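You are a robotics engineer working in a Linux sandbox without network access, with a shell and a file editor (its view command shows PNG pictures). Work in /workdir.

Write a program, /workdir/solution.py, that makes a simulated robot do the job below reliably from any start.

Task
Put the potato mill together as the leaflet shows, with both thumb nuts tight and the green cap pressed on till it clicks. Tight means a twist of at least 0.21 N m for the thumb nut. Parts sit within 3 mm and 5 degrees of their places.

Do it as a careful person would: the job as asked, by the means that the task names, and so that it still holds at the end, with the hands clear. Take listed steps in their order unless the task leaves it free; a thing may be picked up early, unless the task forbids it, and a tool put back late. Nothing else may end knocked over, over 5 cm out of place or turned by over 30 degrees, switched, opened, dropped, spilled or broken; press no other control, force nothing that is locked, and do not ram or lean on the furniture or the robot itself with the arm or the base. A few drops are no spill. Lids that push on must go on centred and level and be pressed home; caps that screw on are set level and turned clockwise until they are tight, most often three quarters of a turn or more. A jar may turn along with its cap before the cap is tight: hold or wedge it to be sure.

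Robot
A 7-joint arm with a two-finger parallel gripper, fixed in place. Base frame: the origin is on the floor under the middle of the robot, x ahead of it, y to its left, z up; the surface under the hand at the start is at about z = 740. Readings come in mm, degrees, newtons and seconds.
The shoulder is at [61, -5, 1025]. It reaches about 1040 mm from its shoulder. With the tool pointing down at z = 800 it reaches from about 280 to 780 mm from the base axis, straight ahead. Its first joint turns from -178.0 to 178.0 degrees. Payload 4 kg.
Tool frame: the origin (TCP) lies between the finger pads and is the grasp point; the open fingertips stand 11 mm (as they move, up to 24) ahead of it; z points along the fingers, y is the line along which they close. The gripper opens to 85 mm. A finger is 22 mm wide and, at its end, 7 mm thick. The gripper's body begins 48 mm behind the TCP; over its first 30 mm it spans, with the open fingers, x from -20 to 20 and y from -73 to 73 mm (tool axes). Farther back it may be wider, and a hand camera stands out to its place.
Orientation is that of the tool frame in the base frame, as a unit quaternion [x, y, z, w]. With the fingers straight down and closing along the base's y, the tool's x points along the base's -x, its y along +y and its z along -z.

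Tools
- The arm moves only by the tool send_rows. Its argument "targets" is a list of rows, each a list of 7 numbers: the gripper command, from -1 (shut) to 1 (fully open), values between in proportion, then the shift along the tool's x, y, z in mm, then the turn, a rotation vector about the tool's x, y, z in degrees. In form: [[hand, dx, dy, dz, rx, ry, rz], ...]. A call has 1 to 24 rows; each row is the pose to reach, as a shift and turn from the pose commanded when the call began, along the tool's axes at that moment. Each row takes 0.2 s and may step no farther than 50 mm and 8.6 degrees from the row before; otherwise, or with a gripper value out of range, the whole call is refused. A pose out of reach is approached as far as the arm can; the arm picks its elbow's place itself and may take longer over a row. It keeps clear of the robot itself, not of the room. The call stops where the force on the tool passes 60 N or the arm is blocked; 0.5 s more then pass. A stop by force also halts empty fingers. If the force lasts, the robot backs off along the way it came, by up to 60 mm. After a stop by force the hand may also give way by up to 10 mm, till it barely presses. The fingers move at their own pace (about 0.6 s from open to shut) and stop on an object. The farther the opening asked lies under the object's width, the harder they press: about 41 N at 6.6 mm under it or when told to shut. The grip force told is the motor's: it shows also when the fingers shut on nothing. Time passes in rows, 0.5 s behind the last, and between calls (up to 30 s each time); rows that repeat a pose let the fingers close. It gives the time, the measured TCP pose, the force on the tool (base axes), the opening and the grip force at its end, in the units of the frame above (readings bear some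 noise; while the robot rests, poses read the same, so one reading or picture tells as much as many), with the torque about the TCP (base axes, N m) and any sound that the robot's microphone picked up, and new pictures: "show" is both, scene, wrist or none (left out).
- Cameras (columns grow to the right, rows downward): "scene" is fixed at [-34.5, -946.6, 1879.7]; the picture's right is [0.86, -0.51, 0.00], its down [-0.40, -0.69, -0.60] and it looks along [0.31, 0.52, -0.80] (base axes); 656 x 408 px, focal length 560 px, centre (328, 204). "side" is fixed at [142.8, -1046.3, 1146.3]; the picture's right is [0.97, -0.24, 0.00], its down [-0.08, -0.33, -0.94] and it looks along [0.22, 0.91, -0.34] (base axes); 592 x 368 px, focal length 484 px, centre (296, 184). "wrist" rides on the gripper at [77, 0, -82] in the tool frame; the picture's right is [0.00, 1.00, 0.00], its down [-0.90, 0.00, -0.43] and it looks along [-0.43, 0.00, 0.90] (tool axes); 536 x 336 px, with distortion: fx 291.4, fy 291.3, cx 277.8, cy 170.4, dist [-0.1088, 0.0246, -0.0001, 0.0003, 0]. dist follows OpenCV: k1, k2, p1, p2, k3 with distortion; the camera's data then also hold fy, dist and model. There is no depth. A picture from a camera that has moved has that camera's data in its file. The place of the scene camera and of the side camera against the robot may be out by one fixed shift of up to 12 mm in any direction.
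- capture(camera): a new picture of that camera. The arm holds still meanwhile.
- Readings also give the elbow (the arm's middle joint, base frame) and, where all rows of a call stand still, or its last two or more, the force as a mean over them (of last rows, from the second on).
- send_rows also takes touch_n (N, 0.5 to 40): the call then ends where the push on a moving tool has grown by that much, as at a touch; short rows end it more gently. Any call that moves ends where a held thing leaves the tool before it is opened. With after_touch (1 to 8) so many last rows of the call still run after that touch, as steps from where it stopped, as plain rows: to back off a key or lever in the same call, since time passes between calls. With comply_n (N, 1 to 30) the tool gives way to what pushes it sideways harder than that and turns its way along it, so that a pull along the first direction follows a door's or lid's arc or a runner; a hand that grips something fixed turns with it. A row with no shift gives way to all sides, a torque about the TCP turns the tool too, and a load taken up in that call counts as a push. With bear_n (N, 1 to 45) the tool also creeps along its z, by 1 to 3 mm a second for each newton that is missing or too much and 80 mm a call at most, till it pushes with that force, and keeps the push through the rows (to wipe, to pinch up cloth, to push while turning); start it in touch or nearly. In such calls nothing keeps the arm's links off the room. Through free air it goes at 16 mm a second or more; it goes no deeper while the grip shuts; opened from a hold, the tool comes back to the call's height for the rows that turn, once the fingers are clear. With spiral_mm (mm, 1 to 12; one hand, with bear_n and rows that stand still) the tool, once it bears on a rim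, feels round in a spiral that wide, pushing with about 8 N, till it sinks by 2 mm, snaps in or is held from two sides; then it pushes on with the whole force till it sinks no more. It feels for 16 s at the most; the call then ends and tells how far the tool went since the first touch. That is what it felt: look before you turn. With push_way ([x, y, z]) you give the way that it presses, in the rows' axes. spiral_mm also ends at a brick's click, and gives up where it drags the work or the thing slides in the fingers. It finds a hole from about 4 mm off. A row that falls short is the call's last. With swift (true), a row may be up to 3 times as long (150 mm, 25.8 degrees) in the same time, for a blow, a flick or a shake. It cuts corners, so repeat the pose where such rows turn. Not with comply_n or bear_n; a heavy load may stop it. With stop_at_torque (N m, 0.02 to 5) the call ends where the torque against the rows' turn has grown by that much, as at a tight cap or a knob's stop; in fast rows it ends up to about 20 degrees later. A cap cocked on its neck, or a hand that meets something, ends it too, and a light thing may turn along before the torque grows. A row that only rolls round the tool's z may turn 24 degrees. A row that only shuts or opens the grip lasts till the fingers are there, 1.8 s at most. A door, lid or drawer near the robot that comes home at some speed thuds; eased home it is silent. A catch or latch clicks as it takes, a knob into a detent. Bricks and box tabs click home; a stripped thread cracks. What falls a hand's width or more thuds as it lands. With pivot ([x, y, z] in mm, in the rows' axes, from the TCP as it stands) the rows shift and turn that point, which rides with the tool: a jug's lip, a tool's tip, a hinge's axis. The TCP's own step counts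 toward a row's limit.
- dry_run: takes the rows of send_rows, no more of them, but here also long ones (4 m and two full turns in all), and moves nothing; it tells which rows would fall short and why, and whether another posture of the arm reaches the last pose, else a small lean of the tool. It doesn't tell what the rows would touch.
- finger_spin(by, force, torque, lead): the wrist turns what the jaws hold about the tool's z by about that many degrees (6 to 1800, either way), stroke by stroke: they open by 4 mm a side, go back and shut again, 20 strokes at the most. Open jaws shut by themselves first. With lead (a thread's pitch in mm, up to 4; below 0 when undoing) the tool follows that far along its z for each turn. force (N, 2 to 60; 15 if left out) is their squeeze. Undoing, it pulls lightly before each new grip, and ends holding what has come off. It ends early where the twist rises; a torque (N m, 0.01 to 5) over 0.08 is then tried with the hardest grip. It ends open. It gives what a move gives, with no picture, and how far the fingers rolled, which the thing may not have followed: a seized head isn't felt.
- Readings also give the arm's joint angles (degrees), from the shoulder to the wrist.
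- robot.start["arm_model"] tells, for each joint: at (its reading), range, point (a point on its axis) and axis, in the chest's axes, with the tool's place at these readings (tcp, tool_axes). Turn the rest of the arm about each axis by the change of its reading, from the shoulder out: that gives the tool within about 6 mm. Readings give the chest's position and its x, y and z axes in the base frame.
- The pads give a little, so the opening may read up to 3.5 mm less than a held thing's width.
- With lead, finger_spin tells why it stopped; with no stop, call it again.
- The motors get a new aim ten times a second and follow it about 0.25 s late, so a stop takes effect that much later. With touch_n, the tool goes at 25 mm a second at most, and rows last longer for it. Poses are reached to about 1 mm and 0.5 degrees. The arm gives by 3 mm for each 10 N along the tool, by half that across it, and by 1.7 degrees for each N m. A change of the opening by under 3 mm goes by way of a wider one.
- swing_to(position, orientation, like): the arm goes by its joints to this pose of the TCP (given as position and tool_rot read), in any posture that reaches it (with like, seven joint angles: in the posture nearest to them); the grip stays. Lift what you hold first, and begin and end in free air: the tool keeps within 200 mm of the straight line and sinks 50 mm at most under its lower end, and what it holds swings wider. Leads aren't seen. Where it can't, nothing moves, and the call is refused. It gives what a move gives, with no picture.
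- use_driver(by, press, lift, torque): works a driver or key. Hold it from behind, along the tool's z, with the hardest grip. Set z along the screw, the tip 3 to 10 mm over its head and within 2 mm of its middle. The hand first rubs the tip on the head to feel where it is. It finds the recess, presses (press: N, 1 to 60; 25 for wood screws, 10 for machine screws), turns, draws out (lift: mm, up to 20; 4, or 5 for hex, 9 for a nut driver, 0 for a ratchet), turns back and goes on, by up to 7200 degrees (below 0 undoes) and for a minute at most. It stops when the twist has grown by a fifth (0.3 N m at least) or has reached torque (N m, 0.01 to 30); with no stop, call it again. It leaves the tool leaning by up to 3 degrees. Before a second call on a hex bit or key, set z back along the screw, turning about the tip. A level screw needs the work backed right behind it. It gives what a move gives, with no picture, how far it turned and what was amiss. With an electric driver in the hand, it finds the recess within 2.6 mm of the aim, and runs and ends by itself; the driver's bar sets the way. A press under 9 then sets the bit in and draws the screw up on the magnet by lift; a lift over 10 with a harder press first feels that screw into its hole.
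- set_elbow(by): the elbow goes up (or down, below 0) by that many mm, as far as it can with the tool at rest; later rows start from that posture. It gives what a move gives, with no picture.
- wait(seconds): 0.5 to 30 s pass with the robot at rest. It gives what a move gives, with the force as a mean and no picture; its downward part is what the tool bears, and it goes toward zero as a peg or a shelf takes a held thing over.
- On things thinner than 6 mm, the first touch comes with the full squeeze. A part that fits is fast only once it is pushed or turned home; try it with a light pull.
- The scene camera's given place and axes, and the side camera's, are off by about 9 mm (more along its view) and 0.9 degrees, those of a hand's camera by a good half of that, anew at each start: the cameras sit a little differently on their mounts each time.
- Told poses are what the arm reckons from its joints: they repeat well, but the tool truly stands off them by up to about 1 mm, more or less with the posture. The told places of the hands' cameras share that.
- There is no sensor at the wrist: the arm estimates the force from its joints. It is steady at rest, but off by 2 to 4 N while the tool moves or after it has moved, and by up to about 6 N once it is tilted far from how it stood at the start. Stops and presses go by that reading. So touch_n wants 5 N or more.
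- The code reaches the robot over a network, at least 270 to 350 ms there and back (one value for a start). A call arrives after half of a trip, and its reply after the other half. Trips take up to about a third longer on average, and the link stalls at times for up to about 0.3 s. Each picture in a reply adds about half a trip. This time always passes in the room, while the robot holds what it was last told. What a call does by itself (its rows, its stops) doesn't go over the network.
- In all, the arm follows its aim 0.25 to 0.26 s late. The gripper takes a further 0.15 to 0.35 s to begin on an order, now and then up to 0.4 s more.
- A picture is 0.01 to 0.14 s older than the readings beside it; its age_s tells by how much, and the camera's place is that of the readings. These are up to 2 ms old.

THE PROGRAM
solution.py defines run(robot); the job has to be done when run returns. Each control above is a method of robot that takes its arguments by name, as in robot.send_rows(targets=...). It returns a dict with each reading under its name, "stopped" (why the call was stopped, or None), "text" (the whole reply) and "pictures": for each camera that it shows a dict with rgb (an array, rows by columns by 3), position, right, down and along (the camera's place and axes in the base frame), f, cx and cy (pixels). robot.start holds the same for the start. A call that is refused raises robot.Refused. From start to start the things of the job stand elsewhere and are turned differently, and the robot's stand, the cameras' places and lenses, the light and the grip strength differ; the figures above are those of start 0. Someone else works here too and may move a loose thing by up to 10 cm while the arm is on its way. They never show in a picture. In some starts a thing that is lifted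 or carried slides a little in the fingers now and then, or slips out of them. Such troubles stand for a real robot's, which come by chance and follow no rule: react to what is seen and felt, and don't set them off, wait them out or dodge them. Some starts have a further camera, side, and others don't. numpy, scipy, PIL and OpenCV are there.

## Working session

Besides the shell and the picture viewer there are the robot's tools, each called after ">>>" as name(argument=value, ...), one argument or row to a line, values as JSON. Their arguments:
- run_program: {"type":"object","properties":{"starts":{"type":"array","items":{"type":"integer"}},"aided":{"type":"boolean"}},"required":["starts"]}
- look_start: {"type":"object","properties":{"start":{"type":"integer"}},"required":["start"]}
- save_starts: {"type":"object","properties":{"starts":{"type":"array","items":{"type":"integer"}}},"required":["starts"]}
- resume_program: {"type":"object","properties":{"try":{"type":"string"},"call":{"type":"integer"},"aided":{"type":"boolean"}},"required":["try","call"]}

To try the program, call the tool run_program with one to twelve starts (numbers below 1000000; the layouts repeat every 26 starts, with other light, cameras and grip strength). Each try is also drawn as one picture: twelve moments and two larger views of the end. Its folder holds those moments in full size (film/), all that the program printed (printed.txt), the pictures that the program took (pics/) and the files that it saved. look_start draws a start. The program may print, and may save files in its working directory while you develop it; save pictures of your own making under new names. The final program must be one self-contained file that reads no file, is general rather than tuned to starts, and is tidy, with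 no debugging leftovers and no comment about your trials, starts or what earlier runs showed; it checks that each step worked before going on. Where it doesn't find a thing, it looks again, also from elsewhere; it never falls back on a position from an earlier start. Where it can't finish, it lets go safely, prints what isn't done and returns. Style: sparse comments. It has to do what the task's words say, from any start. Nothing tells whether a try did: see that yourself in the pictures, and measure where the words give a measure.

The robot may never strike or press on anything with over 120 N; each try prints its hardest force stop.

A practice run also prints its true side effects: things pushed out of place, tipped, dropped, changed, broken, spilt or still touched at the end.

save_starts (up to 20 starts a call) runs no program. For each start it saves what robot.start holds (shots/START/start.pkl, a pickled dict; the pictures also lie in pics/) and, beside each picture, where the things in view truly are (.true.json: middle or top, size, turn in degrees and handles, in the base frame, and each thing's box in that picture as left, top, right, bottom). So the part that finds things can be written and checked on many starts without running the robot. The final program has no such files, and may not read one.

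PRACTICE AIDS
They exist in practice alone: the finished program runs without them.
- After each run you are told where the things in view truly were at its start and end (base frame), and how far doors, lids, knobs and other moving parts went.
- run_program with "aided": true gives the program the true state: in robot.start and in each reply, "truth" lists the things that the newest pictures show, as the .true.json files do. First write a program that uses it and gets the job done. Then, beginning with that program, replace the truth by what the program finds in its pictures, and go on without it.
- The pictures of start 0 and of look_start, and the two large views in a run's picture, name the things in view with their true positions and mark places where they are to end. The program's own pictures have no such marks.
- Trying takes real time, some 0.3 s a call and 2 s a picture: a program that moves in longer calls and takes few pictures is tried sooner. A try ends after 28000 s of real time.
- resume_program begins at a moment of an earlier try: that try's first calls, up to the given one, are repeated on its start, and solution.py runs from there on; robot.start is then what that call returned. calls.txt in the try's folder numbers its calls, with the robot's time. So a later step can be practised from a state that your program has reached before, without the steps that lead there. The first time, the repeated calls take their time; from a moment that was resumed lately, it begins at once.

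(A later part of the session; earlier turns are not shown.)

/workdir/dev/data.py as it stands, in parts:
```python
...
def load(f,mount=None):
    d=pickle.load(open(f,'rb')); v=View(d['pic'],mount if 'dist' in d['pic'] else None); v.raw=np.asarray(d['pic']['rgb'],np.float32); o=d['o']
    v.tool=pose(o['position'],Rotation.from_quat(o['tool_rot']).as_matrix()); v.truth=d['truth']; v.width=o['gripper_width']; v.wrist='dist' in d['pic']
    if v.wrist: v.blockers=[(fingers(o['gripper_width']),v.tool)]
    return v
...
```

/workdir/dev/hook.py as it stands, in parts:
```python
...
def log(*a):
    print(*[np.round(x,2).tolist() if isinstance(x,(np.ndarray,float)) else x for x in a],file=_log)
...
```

View /workdir/runs/013_start4/film.png

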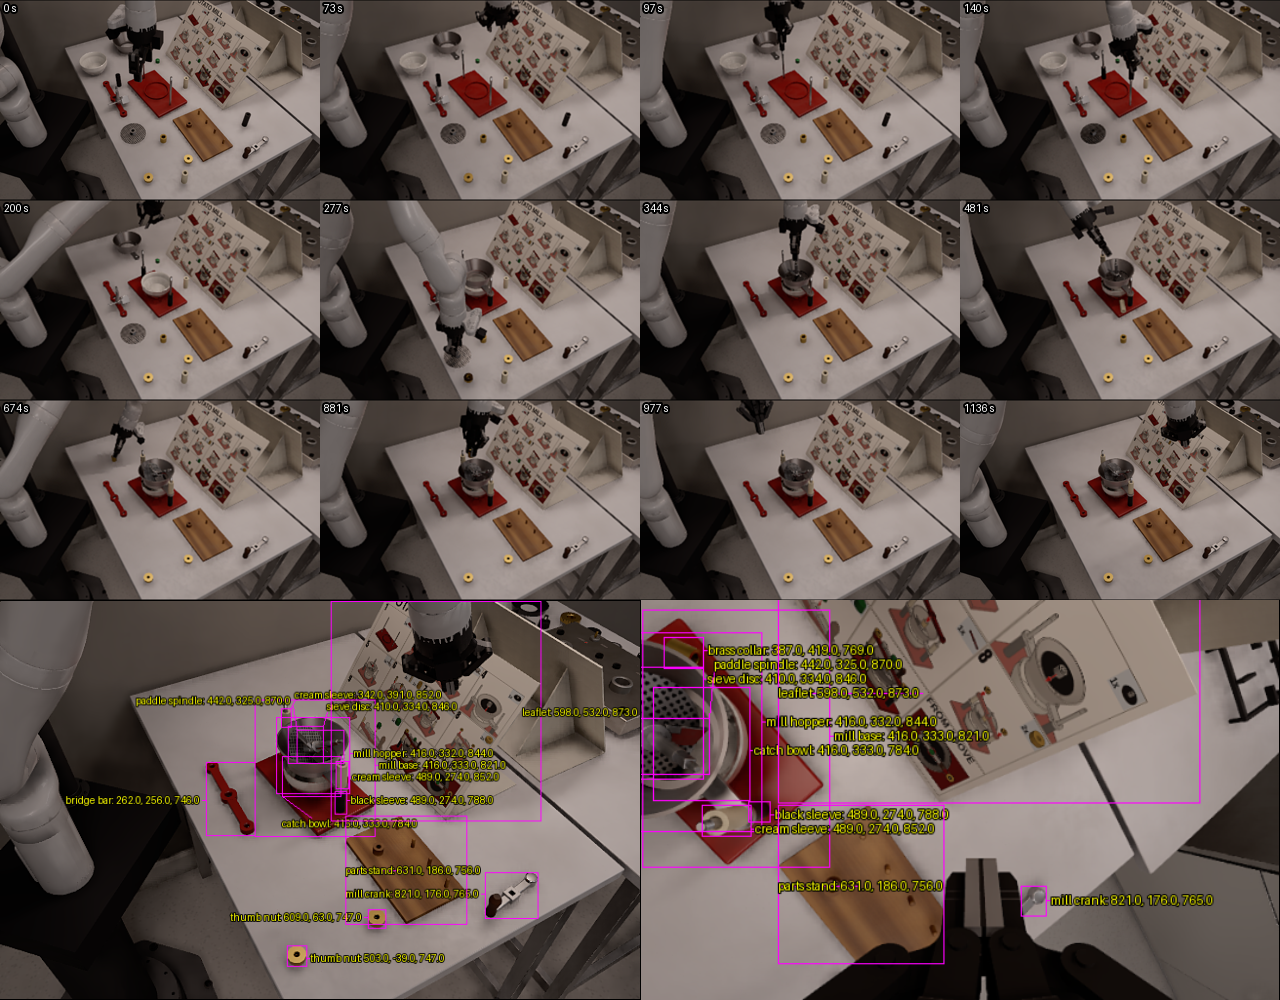

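```bash
cd /workdir && cat > dev/trace.py <<'E'
import pickle,glob,sys
run,name=sys.argv[1],sys.argv[2]; last=None
for f in sorted(glob.glob(f'runs/{run}/p*.pkl')):
    d=pickle.load(open(f,'rb')); c=sorted((tuple(int(x) for x in t['centre']),t['tilt'],int(t['yaw'])) for t in d['truth'] or [] if name in t['name'])
    if c and (last is None or len(c)!=len(last) or any(max(abs(a-b) for a,b in zip(x[0],y[0]))>2 or abs(x[1]-y[1])>2 for x,y in zip(c,last))): print(f[-9:-4],c); last=c
E
python dev/trace.py 013_start4 spindle; grep -nE 'DROP|TROUBLE|=====' runs/013_start4/log.txt | head -20; echo; grep -v '^  #' runs/013_start8/log.txt | awk '/===== sieve/{f=1} f' | grep -v '^mate' | cut -c1-200 | head -50; python dev/trace.py 013_start8 spindle; python dev/trace.py 013_start8 sieve
```

```text
p0004 [((294, 226, 799), 0, -139)]
p0162 [((416, 332, 941), 0, 142)]
p0165 [((415, 332, 900), 0, 142)]
p0173 [((415, 334, 873), 0, 141)]
p0277 [((440, 326, 871), 52, 171)]
p0342 [((442, 324, 869), 55, -163)]
38:===== black sleeve 20 41
69:===== black sleeve 41 110
101:===== bowl 63 150
134:===== hopper 86 191
167:===== sieve disc 109 233
182:TROUBLE the grip missed it
223:===== spindle 149 300
257:===== cream sleeve 173 340
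271:DROP cream sleeve 5 12
274:TROUBLE it slipped out of the fingers
316:===== cream sleeve 213 432
329:TROUBLE it slipped out of the fingers
354:DROP cream sleeve 13 22
357:TROUBLE it slipped out of the fingers
426:===== brass collar 294 657
444:TROUBLE its place is not where it was
503:TROUBLE its place is not where it was
543:TROUBLE its place is not where it was
579:TROUBLE its place is not where it was
614:TROUBLE its place is not where it was

===== sieve disc 114 244
plan [('sieve disc', 0, 3)] 0
pick sieve disc lean 0.0 cost 3.06 support 0.8 moved 0.67 TRUE-est [1.4, -0.4, -0.5] c [395, 380, 749] yaw 0.0/-150 tilt 0/0.0
width 20.4 22
DROP sieve disc 4 9
TROUBLE it slipped out of the fingers
base now [0.0, 0.0, 0.0] TRUE-est [1.3, -0.5, 0.6] c [180, 544, 821] yaw 1.0/1 tilt 0/0.1
seated? [-0.89, 0.34, -0.27] 0.54
found spindle [22.93, 0.62] TRUE-est [-8.9, -99.1, 0.8] c [255, 373, 750] yaw 146.0/108 tilt 94/97.8
base now [-0.48, 0.17, 0.0] TRUE-est [1.8, -0.7, 0.6] c [180, 544, 821] yaw 1.0/1 tilt 0/0.1
found sieve disc [28.86, 0.68] TRUE-est [4.5, -0.9, 2.5] c [207, 430, 764] yaw 19.0/0 tilt 19/0.0
plan [('sieve disc', -36, 14), ('sieve disc', 0, 12)] 0
pick sieve disc lean -36.0 cost 13.86 support 0.43 moved 0.61 TRUE-est [4.3, -0.4, 2.5] c [207, 430, 764] yaw 19.0/180 tilt 19/0.0
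TROUBLE it is not where it was
base now [0.0, 0.0, 0.0] TRUE-est [1.8, -0.7, 0.6] c [180, 544, 821] yaw 1.0/1 tilt 0/0.1
found sieve disc [23.69, 0.65] TRUE-est [-1.7, -0.2, 14.5] c [207, 430, 764] yaw 19.0/0 tilt 19/0.0
plan [('sieve disc', 24, 25), ('sieve disc', 0, 12)] 0
pick sieve disc lean 24.0 cost 25.1 support 0.44 moved 0.43 TRUE-est [-2.0, -0.0, 14.5] c [207, 430, 764] yaw 19.0/-135 tilt 19/0.0
TROUBLE it is not where it was
base now [0.0, 0.0, 0.0] TRUE-est [1.8, -0.7, 0.6] c [180, 544, 821] yaw 1.0/1 tilt 0/0.1
found sieve disc [31.01, 0.72] TRUE-est [-2.1, 0.6, 14.5] c [207, 430, 764] yaw 19.0/0 tilt 19/0.0
plan [('sieve disc', 36, 27), ('sieve disc', 0, 12)] 0
pick sieve disc lean 36.0 cost 27.24 support 0.48 moved 0.72 TRUE-est [-2.5, 1.2, 14.5] c [207, 430, 764] yaw 19.0/-135 tilt 19/0.0
TROUBLE the fingers met something
base now [0.0, 0.0, 0.0] TRUE-est [1.8, -0.7, 0.6] c [180, 544, 821] yaw 1.0/1 tilt 0/0.1
found sieve disc [19.38, 0.63] TRUE-est [3.2, -4.1, 7.5] c [211, 431, 757] yaw 20.0/0 tilt 9/0.0
plan [('sieve disc', 48, 22), ('sieve disc', 0, 12)] 0
TROUBLE a pose is out of reach
base now [0.0, 0.0, 0.0] TRUE-est [1.8, -0.7, 0.6] c [180, 544, 821] yaw 1.0/1 tilt 0/0.1
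found sieve disc [24.17, 0.66] TRUE-est [1.6, -0.6, 7.5] c [211, 431, 757] yaw 20.0/0 tilt 9/0.0
plan [('sieve disc', 48, 25), ('sieve disc', 0, 12)] 0
TROUBLE a pose is out of reach
base now [0.0, 0.0, 0.0] TRUE-est [1.8, -0.7, 0.6] c [180, 544, 821] yaw 1.0/1 tilt 0/0.1
found sieve disc [20.25, 0.64] TRUE-est [3.2, -3.9, 7.5] c [211, 431, 757] yaw 20.0/0 tilt 9/0.0
plan [('sieve disc', 36, 23), ('sieve disc', 0, 12)] 0
pick sieve disc lean 36.0 cost 23.22 support 0.69 moved 1.92 TRUE-est [1.8, -2.6, 7.5] c [211, 431, 757] yaw 20.0/-135 tilt 9/0.0
TROUBLE the fingers met something
base now [0.0, 0.0, 0.0] TRUE-est [1.8, -0.7, 0.6] c [180, 544, 821] yaw 1.0/1 tilt 0/0.1
found sieve disc [49.53, 0.86] TRUE-est [1.9, -0.3, 2.7] c [211, 432, 757] yaw 20.0/1 tilt 9/8.3
plan [('sieve disc', -36, 24), ('sieve disc', 0, 12)] 0
pick sieve disc lean -36.0 cost 23.83 support 0.74 moved 1.84 TRUE-est [0.3, -1.2, 2.7] c [211, 432, 757] yaw 20.0/31 tilt 9/8.3
width 21.6 22
in hand 0.34 0.72 shift [2.28, 0.56, -3.08] turn [-0.19, 8.79, 0.17] TRUE-est [2.6, -0.0, 0.1] c [-140, 463, 786] yaw -173.0/-150 tilt 8/8.5
plan [('sieve disc', 0, 4)] 0
pick sieve disc lean 0.0 cost 3.51 support 0.74 moved 1.32 TRUE-est [1.6, -1.1, -0.5] c [-141, 461, 749] yaw -173.0/-60 tilt 0/0.0
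width 20.4 22
in hand 0.81 0.81 shift [-0.11, 0.48, 0.24] turn [0.04, 0.06, -0.0] TRUE-est [1.6, -0.5, 0.2] c [180, 544, 933] yaw 158.0/-89 tilt 0/0.3
in hand 0.82 0.82 shift [-0.06, 0.02, -0.04] turn [0.07, -0.04, -0.0] TRUE-est [1.0, -1.0, -0.4] c [180, 544, 851] yaw 158.0/-89 tilt 0/0.3
down left 0.57 rise 8 [-0.19, -0.54] [0.2, -1.4, 0.9]
placed 0.79 [-0.26, -0.07, 0.0] TRUE-est [1.4, -0.8, -0.5] c [180, 544, 831] yaw 159.0/-89 tilt 0/0.1
p0004 [((272, 420, 788), 0, 163)]
p0128 [((255, 373, 750), 94, 146)]
p0195 [((260, 392, 774), 49, 151)]
p0249 [((253, 372, 749), 97, 145)]
p0004 [((395, 380, 749), 0, 0)]
p0128 [((207, 430, 764), 19, 19)]
p0195 [((211, 431, 757), 9, 20)]
p0249 [((-140, 463, 786), 8, -173)]
p0259 [((-141, 461, 749), 0, -173)]
p0267 [((180, 544, 933), 0, 158)]
p0270 [((180, 544, 851), 0, 158)]
p0277 [((180, 544, 831), 0, 159)]
```

```bash
cd /workdir && python - <<'E'
import glob,re
for f in sorted(glob.glob('runs/01[0-3]_start*/log.txt')):
    L=open(f).read().split('\n')
    for i,l in enumerate(L):
        if 'left the tool' in l:
            j=max(k for k in range(i) if L[k].startswith('pick'))
            n=sum(1 for k in range(j,i+1) if L[k].startswith('  #'))
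            g=lambda s:(re.search(r' t ([\d.]+) p (\[.*?\])',s).groups() if ' p [' in s else None)
            prev=[g(x) for x in L[j:i] if x.startswith('  #') and g(x)]
            print(f[5:-8],L[j].split(' lean')[0][5:],'call',n,l.split()[1],'grip',prev[2],'prev',prev[-1],'now',g(l))
E
```

```text
011_start0 sieve disc call 5 send_rows grip ('225.1', '[245.2, -358.5, 770.1]') prev ('226.9', '[245.2, -358.5, 805.3]') now ('229.2', '[245.2, -358.5, 970.4]')
011_start0 thumb nut call 4 send_rows grip ('761.7', '[431.3, -72.1, 924.3]') prev ('761.7', '[431.3, -72.1, 924.3]') now ('763.5', '[433.4, -73.3, 956.3]')
011_start0 thumb nut call 4 send_rows grip ('777.1', '[429.2, -71.8, 924.8]') prev ('777.1', '[429.2, -71.8, 924.8]') now ('778.8', '[430.1, -72.4, 957.8]')
012_start12 black sleeve call 6 swing_to grip ('126.4', '[345.2, -103.8, 802.0]') prev ('130.6', '[345.4, -102.7, 972.4]') now ('134.2', '[590.6, -141.0, 985.5]')
012_start13 black sleeve call 6 swing_to grip ('125.9', '[288.6, 564.4, 812.2]') prev ('129.9', '[288.2, 565.0, 972.3]') now ('132.1', '[185.0, 563.0, 985.1]')
012_start13 thumb nut call 88 send_rows grip ('554.4', '[437.6, 441.5, 766.7]') prev ('808.5', '[186.2, 584.8, 916.8]') now ('813.7', '[207.4, 585.0, 918.9]')
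012_start13 thumb nut call 88 stopped grip ('554.4', '[437.6, 441.5, 766.7]') prev ('813.7', '[207.4, 585.0, 918.9]') now None
012_start16 bridge call 5 send_rows grip ('466.6', '[19.8, 414.5, 767.3]') prev ('468.4', '[19.8, 414.4, 803.1]') now ('471.0', '[19.8, 414.1, 944.0]')
012_start23 brass collar call 6 swing_to grip ('622.8', '[393.9, 274.4, 770.6]') prev ('626.7', '[393.9, 274.1, 895.9]') now ('630.1', '[50.2, 483.9, 972.4]')
013_start12 bowl call 5 send_rows grip ('163.6', '[373.5, 164.1, 799.0]') prev ('165.4', '[373.5, 164.0, 834.1]') now ('167.6', '[373.2, 164.0, 925.1]')
013_start17 black sleeve call 17 send_rows grip ('85.0', '[432.4, 504.7, 804.7]') prev ('114.8', '[264.4, 643.7, 879.4]') now ('118.5', '[229.0, 529.4, 953.1]')
013_start2 spindle call 5 send_rows grip ('626.5', '[383.1, 275.4, 772.9]') prev ('628.3', '[383.6, 275.7, 808.2]') now ('629.3', '[383.5, 275.6, 807.8]')
013_start2 spindle call 5 send_rows grip ('675.0', '[389.1, 242.0, 768.1]') prev ('676.9', '[388.3, 241.8, 803.2]') now ('677.8', '[388.5, 242.0, 803.0]')
013_start4 cream sleeve call 4 send_rows grip ('464.9', '[485.5, 222.2, 784.7]') prev ('464.9', '[485.5, 222.2, 784.7]') now ('467.1', '[485.3, 222.4, 820.1]')
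013_start4 brass collar call 8 swing_to grip ('927.7', '[162.0, 484.9, 770.5]') prev ('937.9', '[401.9, 318.3, 972.1]') now ('943.5', '[198.9, 470.7, 943.1]')
013_start7 black sleeve call 6 swing_to grip ('88.2', '[689.2, 130.4, 811.8]') prev ('92.9', '[688.8, 130.4, 1007.2]') now ('94.0', '[688.6, 131.3, 1006.5]')
013_start7 hopper call 5 send_rows grip ('248.0', '[383.8, 536.2, 798.7]') prev ('249.9', '[384.0, 535.1, 832.7]') now ('252.8', '[383.5, 535.3, 1003.5]')
```

```bash
cd /workdir && grep -v '^  #' runs/013_start7/log.txt | grep -v '^mate' | awk '/===== brass/{f=1} f' | cut -c1-200 | head -60; grep -v '^  #' runs/013_start15/log.txt | awk '/===== bowl/{f=1} f' | cut -c1-200; python dev/trace.py 013_start15 bowl; grep -v '^  #' runs/013_start8/log.txt | tail -3 | cut -c1-200
```

```text
===== brass collar 232 465
plan [('brass collar', -12, 6)] 0
pick brass collar lean -12.0 cost 6.07 support 0.81 moved 1.36 TRUE-est [-3.0, -1.3, 0.0] c [725, -79, 752] yaw 134.0/-105 tilt 0/0.0
width 22.9 22.4
DROP brass collar 7 12
TROUBLE it slipped out of the fingers
base now [0.6, 0.07, 0.0] TRUE-est [-2.0, -0.2, 1.2] c [551, 347, 821] yaw -45.0/135 tilt 0/0.3
seated? [0.82, 0.6, -0.19] 0.0
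found brass collar [40.36, 0.92] TRUE-est [-2.2, -0.5, 1.2] c [578, 244, 770] yaw -106.0/0 tilt 180/0.0
plan [('brass collar', -24, 13)] 0
pick brass collar lean -24.0 cost 13.25 support 0.89 moved 1.58 TRUE-est [-1.0, -1.5, 1.2] c [578, 244, 770] yaw -106.0/90 tilt 180/0.0
width 22.9 22.4
in hand 0.9 0.9 shift [0.02, 0.51, -0.37] turn [-0.03, -0.13, 0.01] TRUE-est [-1.4, -0.4, 0.4] c [534, 355, 955] yaw -46.0/150 tilt 179/0.5
in hand 0.89 0.89 shift [0.13, 0.04, -0.18] turn [-0.04, -0.1, 0.02] TRUE-est [-1.5, -0.4, 0.7] c [553, 346, 943] yaw -46.0/150 tilt 179/0.6
down left 0.67 rise 66.7 [0.05, 0.62] [-0.8, 0.1, 2.2]
placed 0.91 [-0.01, 0.51, 0.0] TRUE-est [-1.4, 0.3, 0.9] c [553, 347, 865] yaw -46.0/150 tilt 180/0.3
===== bridge 273 553
plan [('bridge', 0, 6)] 0
pick bridge lean 0.0 cost 5.56 support 0.9 moved 1.05 TRUE-est [-1.1, -0.0, 0.0] c [441, 250, 746] yaw 143.0/143 tilt 0/0.0
TROUBLE the fingers met something
base now [0.49, 0.77, 0.0] TRUE-est [-2.5, -1.0, 1.2] c [551, 347, 821] yaw -45.0/135 tilt 0/0.3
found bridge [130.22, 0.88] TRUE-est [-1.5, -0.5, 0.0] c [489, 188, 746] yaw 143.0/143 tilt 0/0.0
plan [('bridge', 0, 4)] 0
pick bridge lean 0.0 cost 4.02 support 0.9 moved 0.75 TRUE-est [-1.5, 0.3, 0.0] c [489, 188, 746] yaw 143.0/143 tilt 0/0.0
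width 18.0 17
in hand 0.88 0.88 shift [-0.22, 0.22, -0.38] turn [0.13, 0.19, -0.28] TRUE-est [-0.8, 0.2, 0.4] c [553, 349, 948] yaw 135.0/135 tilt 1/0.2
in hand 0.9 0.9 shift [0.03, 0.17, -0.18] turn [0.03, -0.02, -0.01] TRUE-est [-0.9, 0.3, 0.2] c [552, 347, 937] yaw 135.0/135 tilt 0/0.6
down left 1.81 rise 42.0 [0.03, -0.63] [-2.9, -3.1, 2.4]
placed 0.76 [-0.05, -0.22, 0.0] TRUE-est [-1.2, -0.6, 1.2] c [552, 347, 884] yaw 135.0/135 tilt 0/0.3
===== thumb nut 311 623
plan [('thumb nut', 0, 4)] 0
pick thumb nut lean 0.0 cost 3.7 support 0.82 moved 0.93 TRUE-est [-2.4, 0.3, -0.5] c [666, 67, 747] yaw 139.0/-165 tilt 0/0.0
width 30.1 29
DROP thumb nut 4 11
TROUBLE it slipped out of the fingers
base now [-0.1, -0.87, 0.0] TRUE-est [-2.4, -0.1, 1.2] c [551, 347, 821] yaw -45.0/135 tilt 0/0.3
seated? [0.53, -0.76, -0.37] 0.0
base now [-0.42, 0.65, 0.0] TRUE-est [-2.0, -0.8, 1.2] c [551, 347, 821] yaw -45.0/135 tilt 0/0.3
found thumb nut [12.0, 0.73] TRUE-est [-2.0, -1.0, -2.4] c [583, 281, 765] yaw -105.0/0 tilt 0/180.0
plan [('thumb nut', 36, 10)] 0
pick thumb nut lean 36.0 cost 9.66 support 0.76 moved 0.83 TRUE-est [-2.0, -0.4, -0.5] c [919, 124, 747] yaw 113.0/-150 tilt 0/0.0
width 29.5 29
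in hand 0.52 0.52 shift [0.03, 0.64, -0.25] turn [0.02, 0.05, 0.02] TRUE-est [-2.0, 0.3, -0.7] c [463, 408, 930] yaw 98.0/-165 tilt 0/0.4
in hand 0.66 0.66 shift [0.1, 0.03, -0.19] turn [-0.0, 0.02, -0.0] TRUE-est [-1.3, -0.6, -0.2] c [485, 413, 921] yaw 98.0/-165 tilt 0/0.4
down left 1.07 rise 12.0 [-0.33, 0.24] [0.7, 4.0, 5.3]
placed 0.77 [0.04, 0.47, 0.0] TRUE-est [-1.4, -0.5, 0.7] c [485, 413, 905] yaw 97.0/-165 tilt 0/0.2
===== thumb nut 367 739
FAILED no grip was found for it 367 739
real 1401.18 cpu 93.41 sim 742.8
===== bowl 63 150
plan [('bowl', 0, 0)] 0
pick bowl lean 0.0 cost 0.08 support 0.71 moved 0.45 TRUE-est [-0.1, -2.3, 0.0] c [-103, 348, 766] yaw -17.0/-60 tilt 0/0.0
width 5.9 3
DROP bowl 5 9
TROUBLE it slipped out of the fingers
base now [-0.27, 0.03, 0.0] TRUE-est [-0.3, -1.7, -0.1] c [189, 545, 821] yaw 90.0/90 tilt 0/0.2
seated? [0.83, -0.63, 2.95] 0.05
base now [-0.1, -0.06, 0.0] TRUE-est [-0.2, -1.7, -0.1] c [189, 545, 821] yaw 90.0/90 tilt 0/0.2
base now [0.12, 0.27, 0.0] TRUE-est [-0.3, -1.9, -0.1] c [189, 545, 821] yaw 90.0/90 tilt 0/0.2
base now [-0.07, -0.26, 0.0] TRUE-est [-0.2, -1.7, -0.1] c [189, 545, 821] yaw 90.0/90 tilt 0/0.2
base now [-0.02, 0.31, 0.0] TRUE-est [-0.2, -2.0, -0.1] c [189, 545, 821] yaw 90.0/90 tilt 0/0.2
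FAILED it was not found 162 380
real 757.44 cpu 82.01 sim 383.4
p0004 [((-103, 348, 766), 0, -17)]
p0082 [((91, 498, 777), 17, -54)]
===== spindle 277 739
FAILED no grip was found for it 277 739
real 1486.93 cpu 298.51 sim 773.5
```

```bash
cd /workdir && cat src/c_view.py src/f_find.py
```

```text
# ---------------------------------------------------------------- pictures and model fitting

class View:
    """One picture. `told` is the camera's pose as read, `mount` the correction found for it."""

    def __init__(self, pic, mount=None):
        self.rgb = cv2.GaussianBlur(np.asarray(pic["rgb"], np.float32), (0, 0), .6)
        R = Rotation.from_matrix(np.c_[pic["right"], pic["down"], pic["along"]]).as_matrix()
        self.told = pose(pic["position"], R)
        self.T = self.told if mount is None else self.told @ mount
        self.f = np.array([pic["f"], pic.get("fy", pic["f"])])
        self.centre = np.array([pic["cx"], pic["cy"]])
        self.dist = np.array(pic.get("dist", np.zeros(5)))
        self.size = np.array(self.rgb.shape[1::-1])
        self.blockers = []

    def pixels(self, P, T=None):
        C = apply(inv(self.T if T is None else T), P)
        xy = np.clip(C[..., :2] / np.maximum(C[..., 2:], 1), -1.6, 1.6)
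        x, y, (k1, k2, p1, p2) = xy[..., :1], xy[..., 1:], self.dist[:4]
        r = x * x + y * y
        xy = xy * (1 + k1 * r + k2 * r * r + 2 * (p1 * y + p2 * x)) + r * [p2, p1]
        return xy * self.f + self.centre

    def inside(self, uv, margin=3):
        return ((uv > margin) & (uv < self.size - 1 - margin)).all(-1)

    def sample(self, image, uv):
        if not uv.size:
            return np.zeros(uv.shape[:-1] + image.shape[2:])
        out = cv2.remap(image, np.float32(uv).reshape(len(uv), -1, 2), None, cv2.INTER_LINEAR,
                        borderMode=cv2.BORDER_REPLICATE)
        return out.reshape(uv.shape[:-1] + image.shape[2:])

    def clear(self):
        """1 where the fingers leave the picture free."""
        mask = np.ones(self.rgb.shape[:2], np.float32)
        for shape, T in self.blockers:
            for solid in shape.solids:
                cv2.fillConvexPoly(mask, cv2.convexHull(np.int32(self.pixels(apply(T, solid.skin(20))))), 0)
        return mask

    def shows(self, P, others=()):
        ok = self.inside(self.pixels(P))
        for shape, T in [*self.blockers, *others]:
            if ok.any():
                ok[ok] = ~shape.hides(apply(inv(T), P[ok]), apply(inv(T), self.T[:3, 3]))
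        return ok

    def outline(self, shape, T, others=(), spacing=2.5):
        """Visible edge points of a shape (in its own frame) and their normals in the picture."""
        eye = apply(inv(T), self.T[:3, 3])
        P, way = shape.edges(eye, spacing * norm(eye - shape.middle) / self.f[0])
        keep = self.shows(apply(T, P), others)
        P, way = P[keep], way[keep]
        d = self.pixels(apply(T, P + .1 * way)) - self.pixels(apply(T, P))
        return P, unit(d) @ [[0, 1], [-1, 0]]

    def match(self, shape, T, reach, others=()):
        """For each edge point, the picture's edge within `reach` pixels of it and its weight."""
        P, n = self.outline(shape, T, others)
        uv = self.pixels(apply(T, P))
        s = np.arange(-np.ceil(reach) - 1, np.ceil(reach) + 1.1, .5)
        line = uv[:, None] + s[:, None] * n[:, None]
        side = (n @ [[0, 1], [-1, 0]])[:, None]
        rgb = sum(self.sample(self.rgb, line + k * side) for k in (-1, 0, 1)) / 3
        g = norm(rgb[:, 2:] - rgb[:, :-2], axis=2)
        lo, mid, hi = g[:, :-2], g[:, 1:-1], g[:, 2:]
        contrast = mid / np.sqrt(rgb[:, 2:-2].sum(2) + 30)
        strength = np.where((mid >= lo) & (mid > hi) & (contrast > .17), contrast / (contrast + .5), 0)
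        i = np.arange(len(P)), (strength * np.exp(-(s[2:-2] / reach) ** 2)).argmax(1)
        off = s[2:-2][i[1]] + .25 * (hi[i] - lo[i]) / np.maximum(2 * mid[i] - lo[i] - hi[i], 1e-6)
        return P, n, uv + np.clip(off, -reach - 1, reach + 1)[:, None] * n, strength[i]

    def support(self, shape, T, others=(), tolerance=1.):
        """How many edge points show, and how many of them the picture bears out."""
        P, n, uv, w = self.match(shape, T, 2, others)
        near = abs(((self.pixels(apply(T, P)) - uv) * n).sum(1)) < tolerance
        return np.array([len(P), (near & (w > 0)).sum()])


def descend(misfit, x, weight, leeway, scale):
    """Robust Gauss-Newton steps; each x stays near 0 as far as its leeway says."""
    for _ in range(2):
        r = misfit(x)
        J = np.stack([(misfit(x + d) - r) / .01 for d in .01 * np.eye(len(x))], 1)
        for _ in range(2):
            w = weight / (1 + (r / scale) ** 2)
            step = -np.linalg.solve(J.T * w @ J + np.diag(leeway ** -2.), J.T @ (w * r) + x / leeway ** 2)
            x, r = x + step, r + J @ step
    return x


def fit(shape, T, views, leeway, reaches=(3, 2, 1.5, 1.2), others=(), frame=np.eye(3)):
    """Moves T onto the edges. `leeway` is that of each shift and turn in `frame` (0: fixed)."""
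    leeway = np.array(leeway, float)
    axes = np.kron(np.eye(2), frame)[:, leeway > 0]
    x = np.zeros(axes.shape[1])
    for reach in reaches:
        seen = [(v, *v.match(shape, nudged(T, axes @ x), reach, others)) for v in views]

        def misfit(x):
            M = nudged(T, axes @ x)
            return np.hstack([((v.pixels(apply(M, P)) - uv) * n).sum(1) for v, P, n, uv, _ in seen])

        x = descend(misfit, x, np.hstack([s[4] for s in seen]), leeway[leeway > 0], .4 * reach)
    return nudged(T, axes @ x)


def calibrate(views, things, mount, reaches):
    """Adjusts the hand camera's mount and the things' places together, so that all views agree."""
    def posed(i, x):
        dx, dy, yaw = x[6 + 3 * i:9 + 3 * i]
        return nudged(things[i].T, np.array([dx, dy, 0, 0, 0, yaw]))

    x = np.zeros(6 + 3 * len(things))
    leeway = np.array([4, 4, 4, .7, .7, .7] + [8, 8, 4] * len(things))
    for reach in reaches:
        seen = [(v, i, *v.match(t.shape, posed(i, x), reach)) for v in views for i, t in enumerate(things)
                if v.inside(v.pixels(t.middle()), -60)]

        def misfit(x):
            M, T = mount @ nudged(np.eye(4), x[:6]), [posed(i, x) for i in range(len(things))]
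            return np.hstack([((v.pixels(apply(T[i], P), v.told @ M) - uv) * n).sum(1) for v, i, P, n, uv, _ in seen])

        x = descend(misfit, x, np.hstack([s[-1] for s in seen]), leeway, .4 * reach)
        for v in views:
            v.T = v.told @ mount @ nudged(np.eye(4), x[:6])
    for i, t in enumerate(things):
        t.T = posed(i, x)
    return mount @ nudged(np.eye(4), x[:6])


# ---------------------------------------------------------------- finding things

def share(counts):
    return counts[1] / (counts[0] + 5)


def blurred(image, sigma):
    return cv2.GaussianBlur(np.float32(image), (0, 0), sigma)


def grown(mask, size):
    return cv2.dilate(np.float32(mask), np.ones((size, size)))


def edge_field(view):
    """Each pixel's edge direction as a double-angle vector, of length near 1 on a clear edge."""
    root = np.sqrt(view.rgb + 8)
    gx, gy = cv2.Sobel(root, -1, 1, 0), cv2.Sobel(root, -1, 0, 1)
    power = (gx * gx + gy * gy).sum(2)
    field = np.dstack([(gx * gx - gy * gy).sum(2), 2 * (gx * gy).sum(2)])
    return field / (power + 1.5 + 8 * np.median(power))[..., None]


def scan(shape, poses, fields, axes, span, step):
    """Slides each pose over a grid along two axes; returns (score, pose) where it best meets the edges."""
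    ticks = np.arange(-(span // step), span // step + 1) * step
    grid = np.stack(np.meshgrid(ticks, ticks), -1).reshape(-1, 2)
    found = []
    for T in poses:
        score = np.zeros(len(grid))
        for view, field in fields:
            P, n = view.outline(shape, T, spacing=np.clip(shape.radius / 10, 3, 8))
            P = apply(T, P)
            slopes = np.stack([(view.pixels(P + a) - view.pixels(P - a)).ravel() / 2 for a in axes])
            seen = view.sample(field, view.pixels(P) + (grid @ slopes).reshape(len(grid), -1, 2))
            score += seen[..., 0] @ (n[:, 0] ** 2 - n[:, 1] ** 2) + seen[..., 1] @ (2 * n.prod(1)) - .1 * len(P)
        found.append((score.max(), shifted(T, grid[score.argmax()] @ axes)))
    return sorted(found, key=lambda f: -f[0])


def footprint(thing, ground, margin):
    ij = ((thing.cloud() - ground[0, 0]) / 3).round().astype(int)[:, :2]
    ij = ij[((ij >= 0) & (ij < len(ground))).all(1)]
    mask = np.zeros(ground.shape[:2])
    mask[ij[:, 1], ij[:, 0]] = 1
    return grown(mask, margin) > 0


def clash(a, b):
    """Whether two things would be in one place. The sieve's holes look like the edges of any grey part."""
    if b.kind is SIEVE and a.kind.tint == "grey":
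        return norm((a.middle() - b.middle())[:2]) < 48
    return norm(a.middle() - b.middle()) < 16


class Search:
    """Looks for things in a set of pictures, within `reach` of a place on the table."""

    def __init__(self, views, place, reach):
        self.views, self.place, self.reach = views, np.r_[place[:2], TABLE], reach
        logs = {v: np.log(blurred(v.rgb, .6) + 4) @ np.float32([[0, 1, 0], [1, -1, 1], [0, 0, -1]]) for v in views}
        lit = {v: np.median(c[c[..., 0] > np.percentile(c[..., 0], 65)], 0) for v, c in logs.items()}
        white = np.median(list(lit.values()), 0)
        self.colours = {v: np.moveaxis(c - [lit[v][0], *white[1:]], 2, 0) for v, c in logs.items()}
        self.edges = {v: edge_field(v) for v in views}

    def tinted(self, view, kind):
        return TINTS[kind.tint](*self.colours[view])

    def seeds(self, kind, things, deck=None):
        """Spots on the table or a deck where the views agree on a patch of the kind's colour, the likeliest first."""
        centre, reach = self.place, min(self.reach, 420) if kind is LEAFLET else self.reach
        if deck:
            centre, reach = deck.middle() * [1, 1, 0] + (deck.cloud()[:, 2].min() + DECKS[deck.kind]) * Z, 180
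        ticks = np.arange(-reach, reach, 3.)
        ground = centre + np.dstack([*np.meshgrid(ticks, ticks), np.zeros([len(ticks)] * 2)])
        total, weight = np.zeros((2, *ground.shape[:2]))
        for view in self.views:
            mask = self.tinted(view, kind)
            if kind.tint == "grey":
                mask = mask * grown(norm(self.edges[view], axis=2) > .5, 3)
            uv = view.pixels(ground + min(kind.height / 2, 15) * Z)
            seen = view.inside(uv) * view.sample(view.clear(), uv)
            total += seen * np.sqrt(view.sample(blurred(mask, 1), uv))
            weight += seen
        agreed = (total / (weight + .5)) ** 2
        for t in things:
            if t.kind is LEAFLET:
                P = apply(inv(t.T), ground)
                agreed[(P[..., 1] > -95) & (abs(P[..., 0]) < 215) | (P[..., 1] > 70)] = 0
            elif t.kind.tint == kind.tint or t.shape.radius < 40:
                agreed[footprint(t, ground, 3)] = 0
        size = np.sqrt(np.ptp(kind.shape.cloud, axis=0)[:2].prod()) / 8
        blobs = blurred(agreed, size) - blurred(agreed, 2.5 * size)
        peaks = (blobs == ndimage.maximum_filter(blobs, int(3 * size))) & (blobs > .012)
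        peaks &= (norm(ground - self.place, axis=2) < self.reach + 30) & (norm(ground[..., :2], axis=2) > 150)
        if deck:
            peaks &= footprint(deck, ground, 9)
        return ground[peaks][np.argsort(-blobs[peaks])]

    def best_views(self, P, things):
        others = [(t.shape, t.T) for t in things]
        around = P + 25 * np.array([X, -X, Y, -Y, Z])
        shown = {v: v.shows(around, others).mean() ** 2 / norm(v.T[:3, 3] - P) for v in self.views}
        return sorted((v for v in self.views if shown[v]), key=shown.get)[-4:]

    def judge(self, thing, views, things):
        """Edge points in view, and those of them that lie on an edge of the thing's colour."""
        counts = np.zeros(2)
        for view in views:
            P, n, uv, w = view.match(thing.shape, thing.T, 2, thing.neighbours(things))
            near = abs(((view.pixels(apply(thing.T, P)) - uv) * n).sum(1)) < 1.1
            counts += len(P), view.sample(grown(self.tinted(view, thing.kind), 7), uv) @ (near & (w > 0))
        return counts

    def fields(self, kind, spot, blur, things):
        """The best views of a spot, each with its edges of the kind's colour blurred by so many mm."""
        return [(v, blurred(self.edges[v] * grown(self.tinted(v, kind), 7)[..., None],
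                            blur * v.f[0] / norm(v.T[:3, 3] - spot))) for v in self.best_views(spot + 15 * Z, things)]

    def candidate(self, kind, seed, things):
        radius, plane = kind.shape.radius, np.array([X, Y])
        step = np.clip(radius / 20, 2, 6)
        fields, found = self.fields(kind, seed, .7 * step, things), [(-np.inf, 0, Thing(kind, pose()))]
        for tilt in kind.rests if fields else ():
            poses = [kind.lying(seed, tilt, yaw) for yaw in kind.yaws(tilt, 100 * step / radius)]
            poses = [T for T in poses if kind is not LEAFLET or T[:3, 1] @ seed > 0]
            T = scan(kind.shape, poses, fields, plane, 12 + .6 * radius, step)[0][1]
            for fine in (3, 1.5) if radius > 110 else ():
                fields = self.fields(kind, T[:3, 3], .7 * fine, things) or fields
                poses = [T @ pose(R=rz(a * fine / 2.5 + flip)) for a in range(-6, 7) for flip in (0, 180)[:1 + (kind is STAND)]]
                T = scan(kind.shape, poses, fields, plane, 10 * fine, fine)[0][1]
            found.append(self.settle(Thing(kind, T), [f[0] for f in fields], things))
        return max(found, key=lambda f: f[0])

    def settle(self, thing, views, things):
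        """Fits a thing to the views; returns the evidence for it, the share of its edges found, and the thing."""
        others = thing.neighbours(things)
        thing.T = fit(thing.shape, thing.T, views, thing.leeway(5), (4, 2.5, 1.5), others)
        counts = self.judge(thing, views, things)
        if thing.kind.grips and len(views) > 1 and .4 < share(counts) < .7:
            askew = Thing(thing.kind, fit(thing.shape, thing.T, views, [3, 3, 2, 4, 4, 4], (4, 2.5, 1.5), others))
            better = self.judge(askew, views, things)
            if share(better) > max(share(counts) + .15, .72):
                thing.T, counts = askew.T, better
        return (counts[1] - .45 * counts[0]) / max(len(views), 2), share(counts), thing

    def holds(self, thing, things):
        """Whether a thing is still about where it was, as far as the views tell. Its pose is made exact."""
        views = self.best_views(thing.middle() + 10 * Z, [t for t in things if t is not thing and not t.placed])
        if len(views) < 2:
            return True
        _, support, fitted = self.settle(Thing(thing.kind, thing.T), views, things=[t for t in things if t is not thing])
        if support > .6:
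            thing.T = fitted.T
        return support > .45

    def find(self, wanted, things, least):
        """Adds to `things` those of the wanted kinds that show with at least that much evidence."""
        decks = [t for t in things if t.kind in DECKS and t.upright()
                 and norm((t.middle() - self.place)[:2]) < self.reach + t.shape.radius]
        seeds = [(kind, self.seeds(kind, things, deck)) for kind in dict.fromkeys(wanted)
                 for deck in [None] + [d for d in decks if kind.shape.radius < 70 and d.kind.tint != kind.tint]]
        found = []
        for rank in range(10):
            found += [self.candidate(kind, spots[rank], things) for kind, spots in seeds if rank < len(spots)]
            missing, chosen = list(wanted), []
            for evidence, support, thing in sorted(found, key=lambda f: -f[0]):
                apart = not any(clash(thing, t) for t in things + [c[1] for c in chosen])
                if thing.kind in missing and evidence > least and support > (.6 if thing.kind.grips else .5) and apart:
                    missing.remove(thing.kind)
                    chosen.append((support, thing))
            if not missing and rank >= len(wanted) - 1 and min(c[0] for c in chosen) > .8 - .025 * rank:
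                break
        self.found = found  # DEV
        things += [c[1] for c in chosen]
        return missing
```

```bash
cd /workdir && cat src/a_geom.py | sed -n 1,216p; cat dev/state.py dev/sub.py dev/data.py dev/lib.py
```

```text
"""Assembles the potato mill. Lengths are in mm, angles in degrees, poses are 4x4 matrices."""
import collections
import copy
import itertools

import cv2
import numpy as np
from scipy import ndimage
from scipy.spatial import ConvexHull
from scipy.spatial.transform import Rotation

X, Y, Z = np.eye(3)
norm = np.linalg.norm


class Failed(Exception):
    pass


# ---------------------------------------------------------------- geometry

def unit(v):
    v = np.asarray(v, float)
    return v / (norm(v, axis=-1, keepdims=True) + 1e-12)


def turn(vec):
    return cv2.Rodrigues(np.radians(np.asarray(vec, float)))[0]


def turn_of(R):
    return Rotation.from_matrix(R).as_rotvec(degrees=True)


def rx(a):
    return turn([a, 0, 0])


def ry(a):
    return turn([0, a, 0])


def rz(a):
    return turn([0, 0, a])


def pose(p=(0, 0, 0), R=None):
    T = np.eye(4)
    T[:3, 3] = p
    if R is not None:
        T[:3, :3] = R
    return T


def inv(T):
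    return pose(-T[:3, :3].T @ T[:3, 3], T[:3, :3].T)


def apply(T, P):
    return np.asarray(P, float) @ T[:3, :3].T + T[:3, 3]


def shifted(T, d):
    return pose(d) @ T


def nudged(T, x):
    """T shifted by x[:3] and turned about its own origin by x[3:], in the outer axes."""
    return pose(T[:3, 3] + x[:3], turn(x[3:]) @ T[:3, :3])


def bearing(v):
    return np.degrees(np.arctan2(v[1], v[0]))


def angle(a, b):
    return np.degrees(np.arccos(np.clip(unit(a) @ unit(b), -1, 1)))


def wrap(a, period=360):
    return (a + period / 2) % period - period / 2


def align(a, b):
    """The smallest turn that takes direction a to b."""
    axis = np.cross(a, b)
    return turn(unit(axis if norm(axis) > 1e-9 else np.cross(a, [.6, .8, 0])) * angle(a, b))


def spread(length, step, most=400):
    n = int(np.clip(length / step, 1, most))
    return (np.arange(n) + .5) / n


class Lathe:
    """A profile of (radius, height) points, turned about an upright axis."""

    def __init__(self, profile, x=0, y=0):
        p = np.array(profile, float)
        self.a, self.b, self.at = p[:-1], p[1:], x * X + y * Y
        way = unit(self.b - self.a)
        sharp = (way * np.roll(way, 1, 0)).sum(1) < .9
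        self.rings = [r for r in np.vstack([self.a[sharp], p[-1:][:int(any(p[0] != p[-1]))]]) if r[0] > 0]
        rise = np.where(self.b[:, 1] == self.a[:, 1], .005, self.b[:, 1] - self.a[:, 1])
        self.rise, self.slope = rise, (self.b[:, 0] - self.a[:, 0]) / rise

    def blocks(self, P, D, far):
        P = P - self.at
        r, k = self.a[:, 0] + self.slope * (P[:, 2:] - self.a[:, 1]), self.slope * D[:, 2:]
        a = (D[:, :2] ** 2).sum(1)[:, None] - k * k + 1e-12
        b = (P[:, :2] * D[:, :2]).sum(1)[:, None] - r * k
        disc = b * b - a * ((P[:, :2] ** 2).sum(1)[:, None] - r * r)
        t = (-b + np.sqrt(abs(disc)) * np.array([1, -1])[:, None, None]) / a
        s = (P[:, 2:] + t * D[:, 2:] - self.a[:, 1]) / self.rise
        return ((disc > 0) & (t > .4) & (t < far[:, None]) & (s >= 0) & (s <= 1)).any((0, 2))

    def edges(self, eye, step):
        P, T = [], []
        for r, z in self.rings:
            t = 2 * np.pi * spread(2 * np.pi * r, step, 70)
            P.append(np.c_[r * np.cos(t), r * np.sin(t), z + 0 * t])
            T.append(np.c_[-np.sin(t), np.cos(t), 0 * t])
        e = eye - self.at
        for a, b, k in zip(self.a, self.b, self.slope):
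            c = (a[0] + k * (e[2] - a[1])) / (norm(e[:2]) + 1e-9)
            if abs(c) < .99 and norm(b - a) > step:
                s = a + (b - a) * spread(norm(b - a), step, 30)[:, None]
                for t in np.arctan2(e[1], e[0]) + np.arccos(c) * np.array([1, -1]):
                    M = np.array([[np.cos(t), np.sin(t), 0], Z])
                    P.append(s @ M)
                    T.append(np.tile(unit(b - a) @ M, (len(s), 1)))
        return np.vstack(P) + self.at, np.vstack(T)

    def skin(self, step):
        out = []
        for a, b in zip(self.a, self.b):
            for r, z in np.linspace(a, b, int(norm(b - a) / step) + 2):
                t = 2 * np.pi * spread(2 * np.pi * r, min(step, r + .1))
                out.append(np.c_[r * np.cos(t), r * np.sin(t), z + 0 * t])
        return np.vstack(out) + self.at

    def covers(self, P):
        r = norm((P - self.at)[:, :2], axis=1)
        z = np.r_[self.a[:, 1], self.b[:, 1]]
        return (r < self.a[:, 0].max() - .2) & (P[:, 2] > z.min() - .1) & (P[:, 2] < z.max() + .1)


class Box:
    def __init__(self, centre, size, R=None, rounding=0):
        self.T, self.half, self.rounding = pose(centre, R), np.array(size) / 2, rounding

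    def local(self, P):
        return (P - self.T[:3, 3]) @ self.T[:3, :3]

    def blocks(self, P, D, far):
        P, D = self.local(P), D @ self.T[:3, :3] + 1e-12
        half = self.half - .45 * self.rounding
        t0, t1 = (-half - P) / D, (half - P) / D
        return np.minimum(np.maximum(t0, t1).min(1), far) > np.maximum(np.minimum(t0, t1).max(1), 0) + .2

    def edges(self, eye, step):
        P, T = [], []
        for i, u, v in itertools.product(range(3), (-1, 1), (-1, 1)):
            s = 2 * spread(2 * self.half[i], step, 40) - 1
            edge = np.roll(np.c_[s, u + 0 * s, v + 0 * s], i, 1) * (self.half - self.rounding)
            if self.rounding:
                out = unit(np.cross(np.eye(3)[i], self.local(eye) - edge))
                facing = np.sign(out * np.roll([0, u, v], i)).sum(1, keepdims=True)
                edge += self.rounding * out * np.trunc(facing / 2)
            P.append(edge)
            T.append(np.tile(self.T[:3, i], (len(s), 1)))
        return apply(self.T, np.vstack(P)), np.vstack(T)

    def skin(self, step):
        axes = [np.linspace(-h, h, int(2 * h / step) + 2) for h in self.half]
        P = np.stack(np.meshgrid(*axes), -1).reshape(-1, 3)
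        return apply(self.T, P[(abs(P) > self.half - 1e-6).any(1)])

    def covers(self, P):
        return (abs(self.local(P)) < self.half + .1).all(1)

    def gap(self, P):
        d = abs(self.local(P)) - self.half
        return norm(np.maximum(d, 0), axis=1) + np.minimum(d.max(1), 0)


class Shape:
    def __init__(self, *solids):
        self.solids = solids
        self.cloud = np.vstack([s.skin(5) for s in solids])
        self.middle = (self.cloud.min(0) + self.cloud.max(0)) / 2
        self.radius = norm(self.cloud - self.middle, axis=1).max()

    def hides(self, P, eye):
        return np.any([s.blocks(P, unit(eye - P), norm(eye - P, axis=1)) for s in self.solids], 0)

    def edges(self, eye, step):
        """Points and tangents of the edges and outlines that show from eye."""
        found = []
        for s in self.solids:
            P, T = s.edges(eye, step)
            keep = ~np.any([o.covers(P) & (o is not s) for o in self.solids], 0)
            found.append(np.c_[P, T][keep])
        found = np.vstack(found)
        found = found[~self.hides(found[:, :3], eye)]
        return found[:, :3], found[:, 3:]


def tube(outer, bore, height, bevel=1., x=0, z=0):
    top = z + height
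    inside = [(bore, top - bevel), (bore, z + bevel)] if bevel else []
    return Lathe([(bore + bevel, z), (outer, z), (outer, top), (bore + bevel, top), *inside, (bore + bevel, z)], x)


def rod(radius, low, high, x=0, y=0):
    return Lathe([(0, low), (radius, low), (radius, high), (0, high)], x, y)
from lay import *
def load_state(f):
    s=pickle.load(open(f,'rb')); job=Job.__new__(Job); job.steps=leaflet_steps(); K={k.name:k for k in KINDS.values()}; job.things=[]
    for n,T,pl in s['things']:
        job.things.append(Thing(K[n],T)); job.things[-1].placed=pl
    for st,i in zip(job.steps,s['steps']): st.thing=job.things[i]
    job.outline=s['outline']; return job
def last(run): return sorted(glob.glob(f'/workdir/runs/{run}/state*.pkl'))[-1]
def why(thing,room,n=8):
    kind=thing.kind; starts=[thing.T@F@S for F in kind.flips for S in kind.turns]; cl=room.near(thing.T[:3,3]); out=[]
    for g in kind.grips:
        for S in starts:
            T=S@g.T
            if T[2,2]<-.55 and abs(T[2,1])<.45:
                out.append((round(hand_gap(T,g.open,cl,APPROACH),1),round(strain(T),1),posture(backed(T,APPROACH)) is not None,posture(shifted(T,35*Z)) is not None,round(float(g.lean)),g.open,round(room.overhang(T)),round(bearing(T[:3,0]))))
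    ok=[o for o in out if o[1]<99]; print(len(out),'reachable',len(ok))
    for o in sorted(ok,key=lambda o:-o[0])[:n]: print('  ',*o)
def sub(p,*pairs):
    s=open(p).read()
    for a,b in pairs:
        assert s.count(a)==1,(p,s.count(a),a)
        s=s.replace(a,b)
    open(p,'w').write(s)
def swap(p,start,end,new):
    s=open(p).read(); a=s.index(start); b=s.index(end,a) if end else len(s); open(p,'w').write(s[:a]+new+s[b:])
from lib import *
exec(open('/workdir/dev/world.py').read())
def load(f,mount=None):
    d=pickle.load(open(f,'rb')); v=View(d['pic'],mount if 'dist' in d['pic'] else None); v.raw=np.asarray(d['pic']['rgb'],np.float32); o=d['o']
    v.tool=pose(o['position'],Rotation.from_quat(o['tool_rot']).as_matrix()); v.truth=d['truth']; v.width=o['gripper_width']; v.wrist='dist' in d['pic']
    if v.wrist: v.blockers=[(fingers(o['gripper_width']),v.tool)]
    return v
def survey_of(run,n=9):
    V=[load(f) for f in sorted(glob.glob(f'/workdir/runs/{run}/p*.pkl'))[:n+1]]
    W=things_of([t for v in V for t in v.truth or []])
    return [v for v in V if v.wrist][:n],W
import glob,pickle,sys,json
sys.path.insert(0,'/workdir/dev')
from mont import mont
SRC=''.join(open(f).read() for f in sorted(glob.glob('/workdir/src/*.py')))
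exec(compile(SRC,'src','exec'))
def overlay(v,items,P=None,h=None,out=440,others=(),dots=True):
    rgb=getattr(v,'raw',v.rgb)
    if P is None: s=out/v.size[0]; M=np.array([[s,0,.5*s-.5],[0,s,.5*s-.5]]); sz=(out,int(v.size[1]*s))
    else:
        u=v.pixels(np.array(P,float)); s=out/(2*h); M=np.array([[s,0,out/2-u[0]*s],[0,s,out/2-u[1]*s]]); sz=(out,out)
    g=200/np.percentile(rgb,90)
    im=cv2.warpAffine(np.clip(rgb[:,:,::-1]*g,0,255).astype(np.uint8),M,sz,flags=cv2.INTER_CUBIC)
    for sh,T in items:
        Q,n=v.outline(sh,T,others)
        for q in v.pixels(apply(T,Q))@M[:,:2].T+M[:,2]:
            cv2.circle(im,(int(q[0]*8),int(q[1]*8)),6,(0,255,0),-1,cv2.LINE_AA,3)
    return im
def log(*a): pass
def error(*a): return ''
def extra(*a): pass
```

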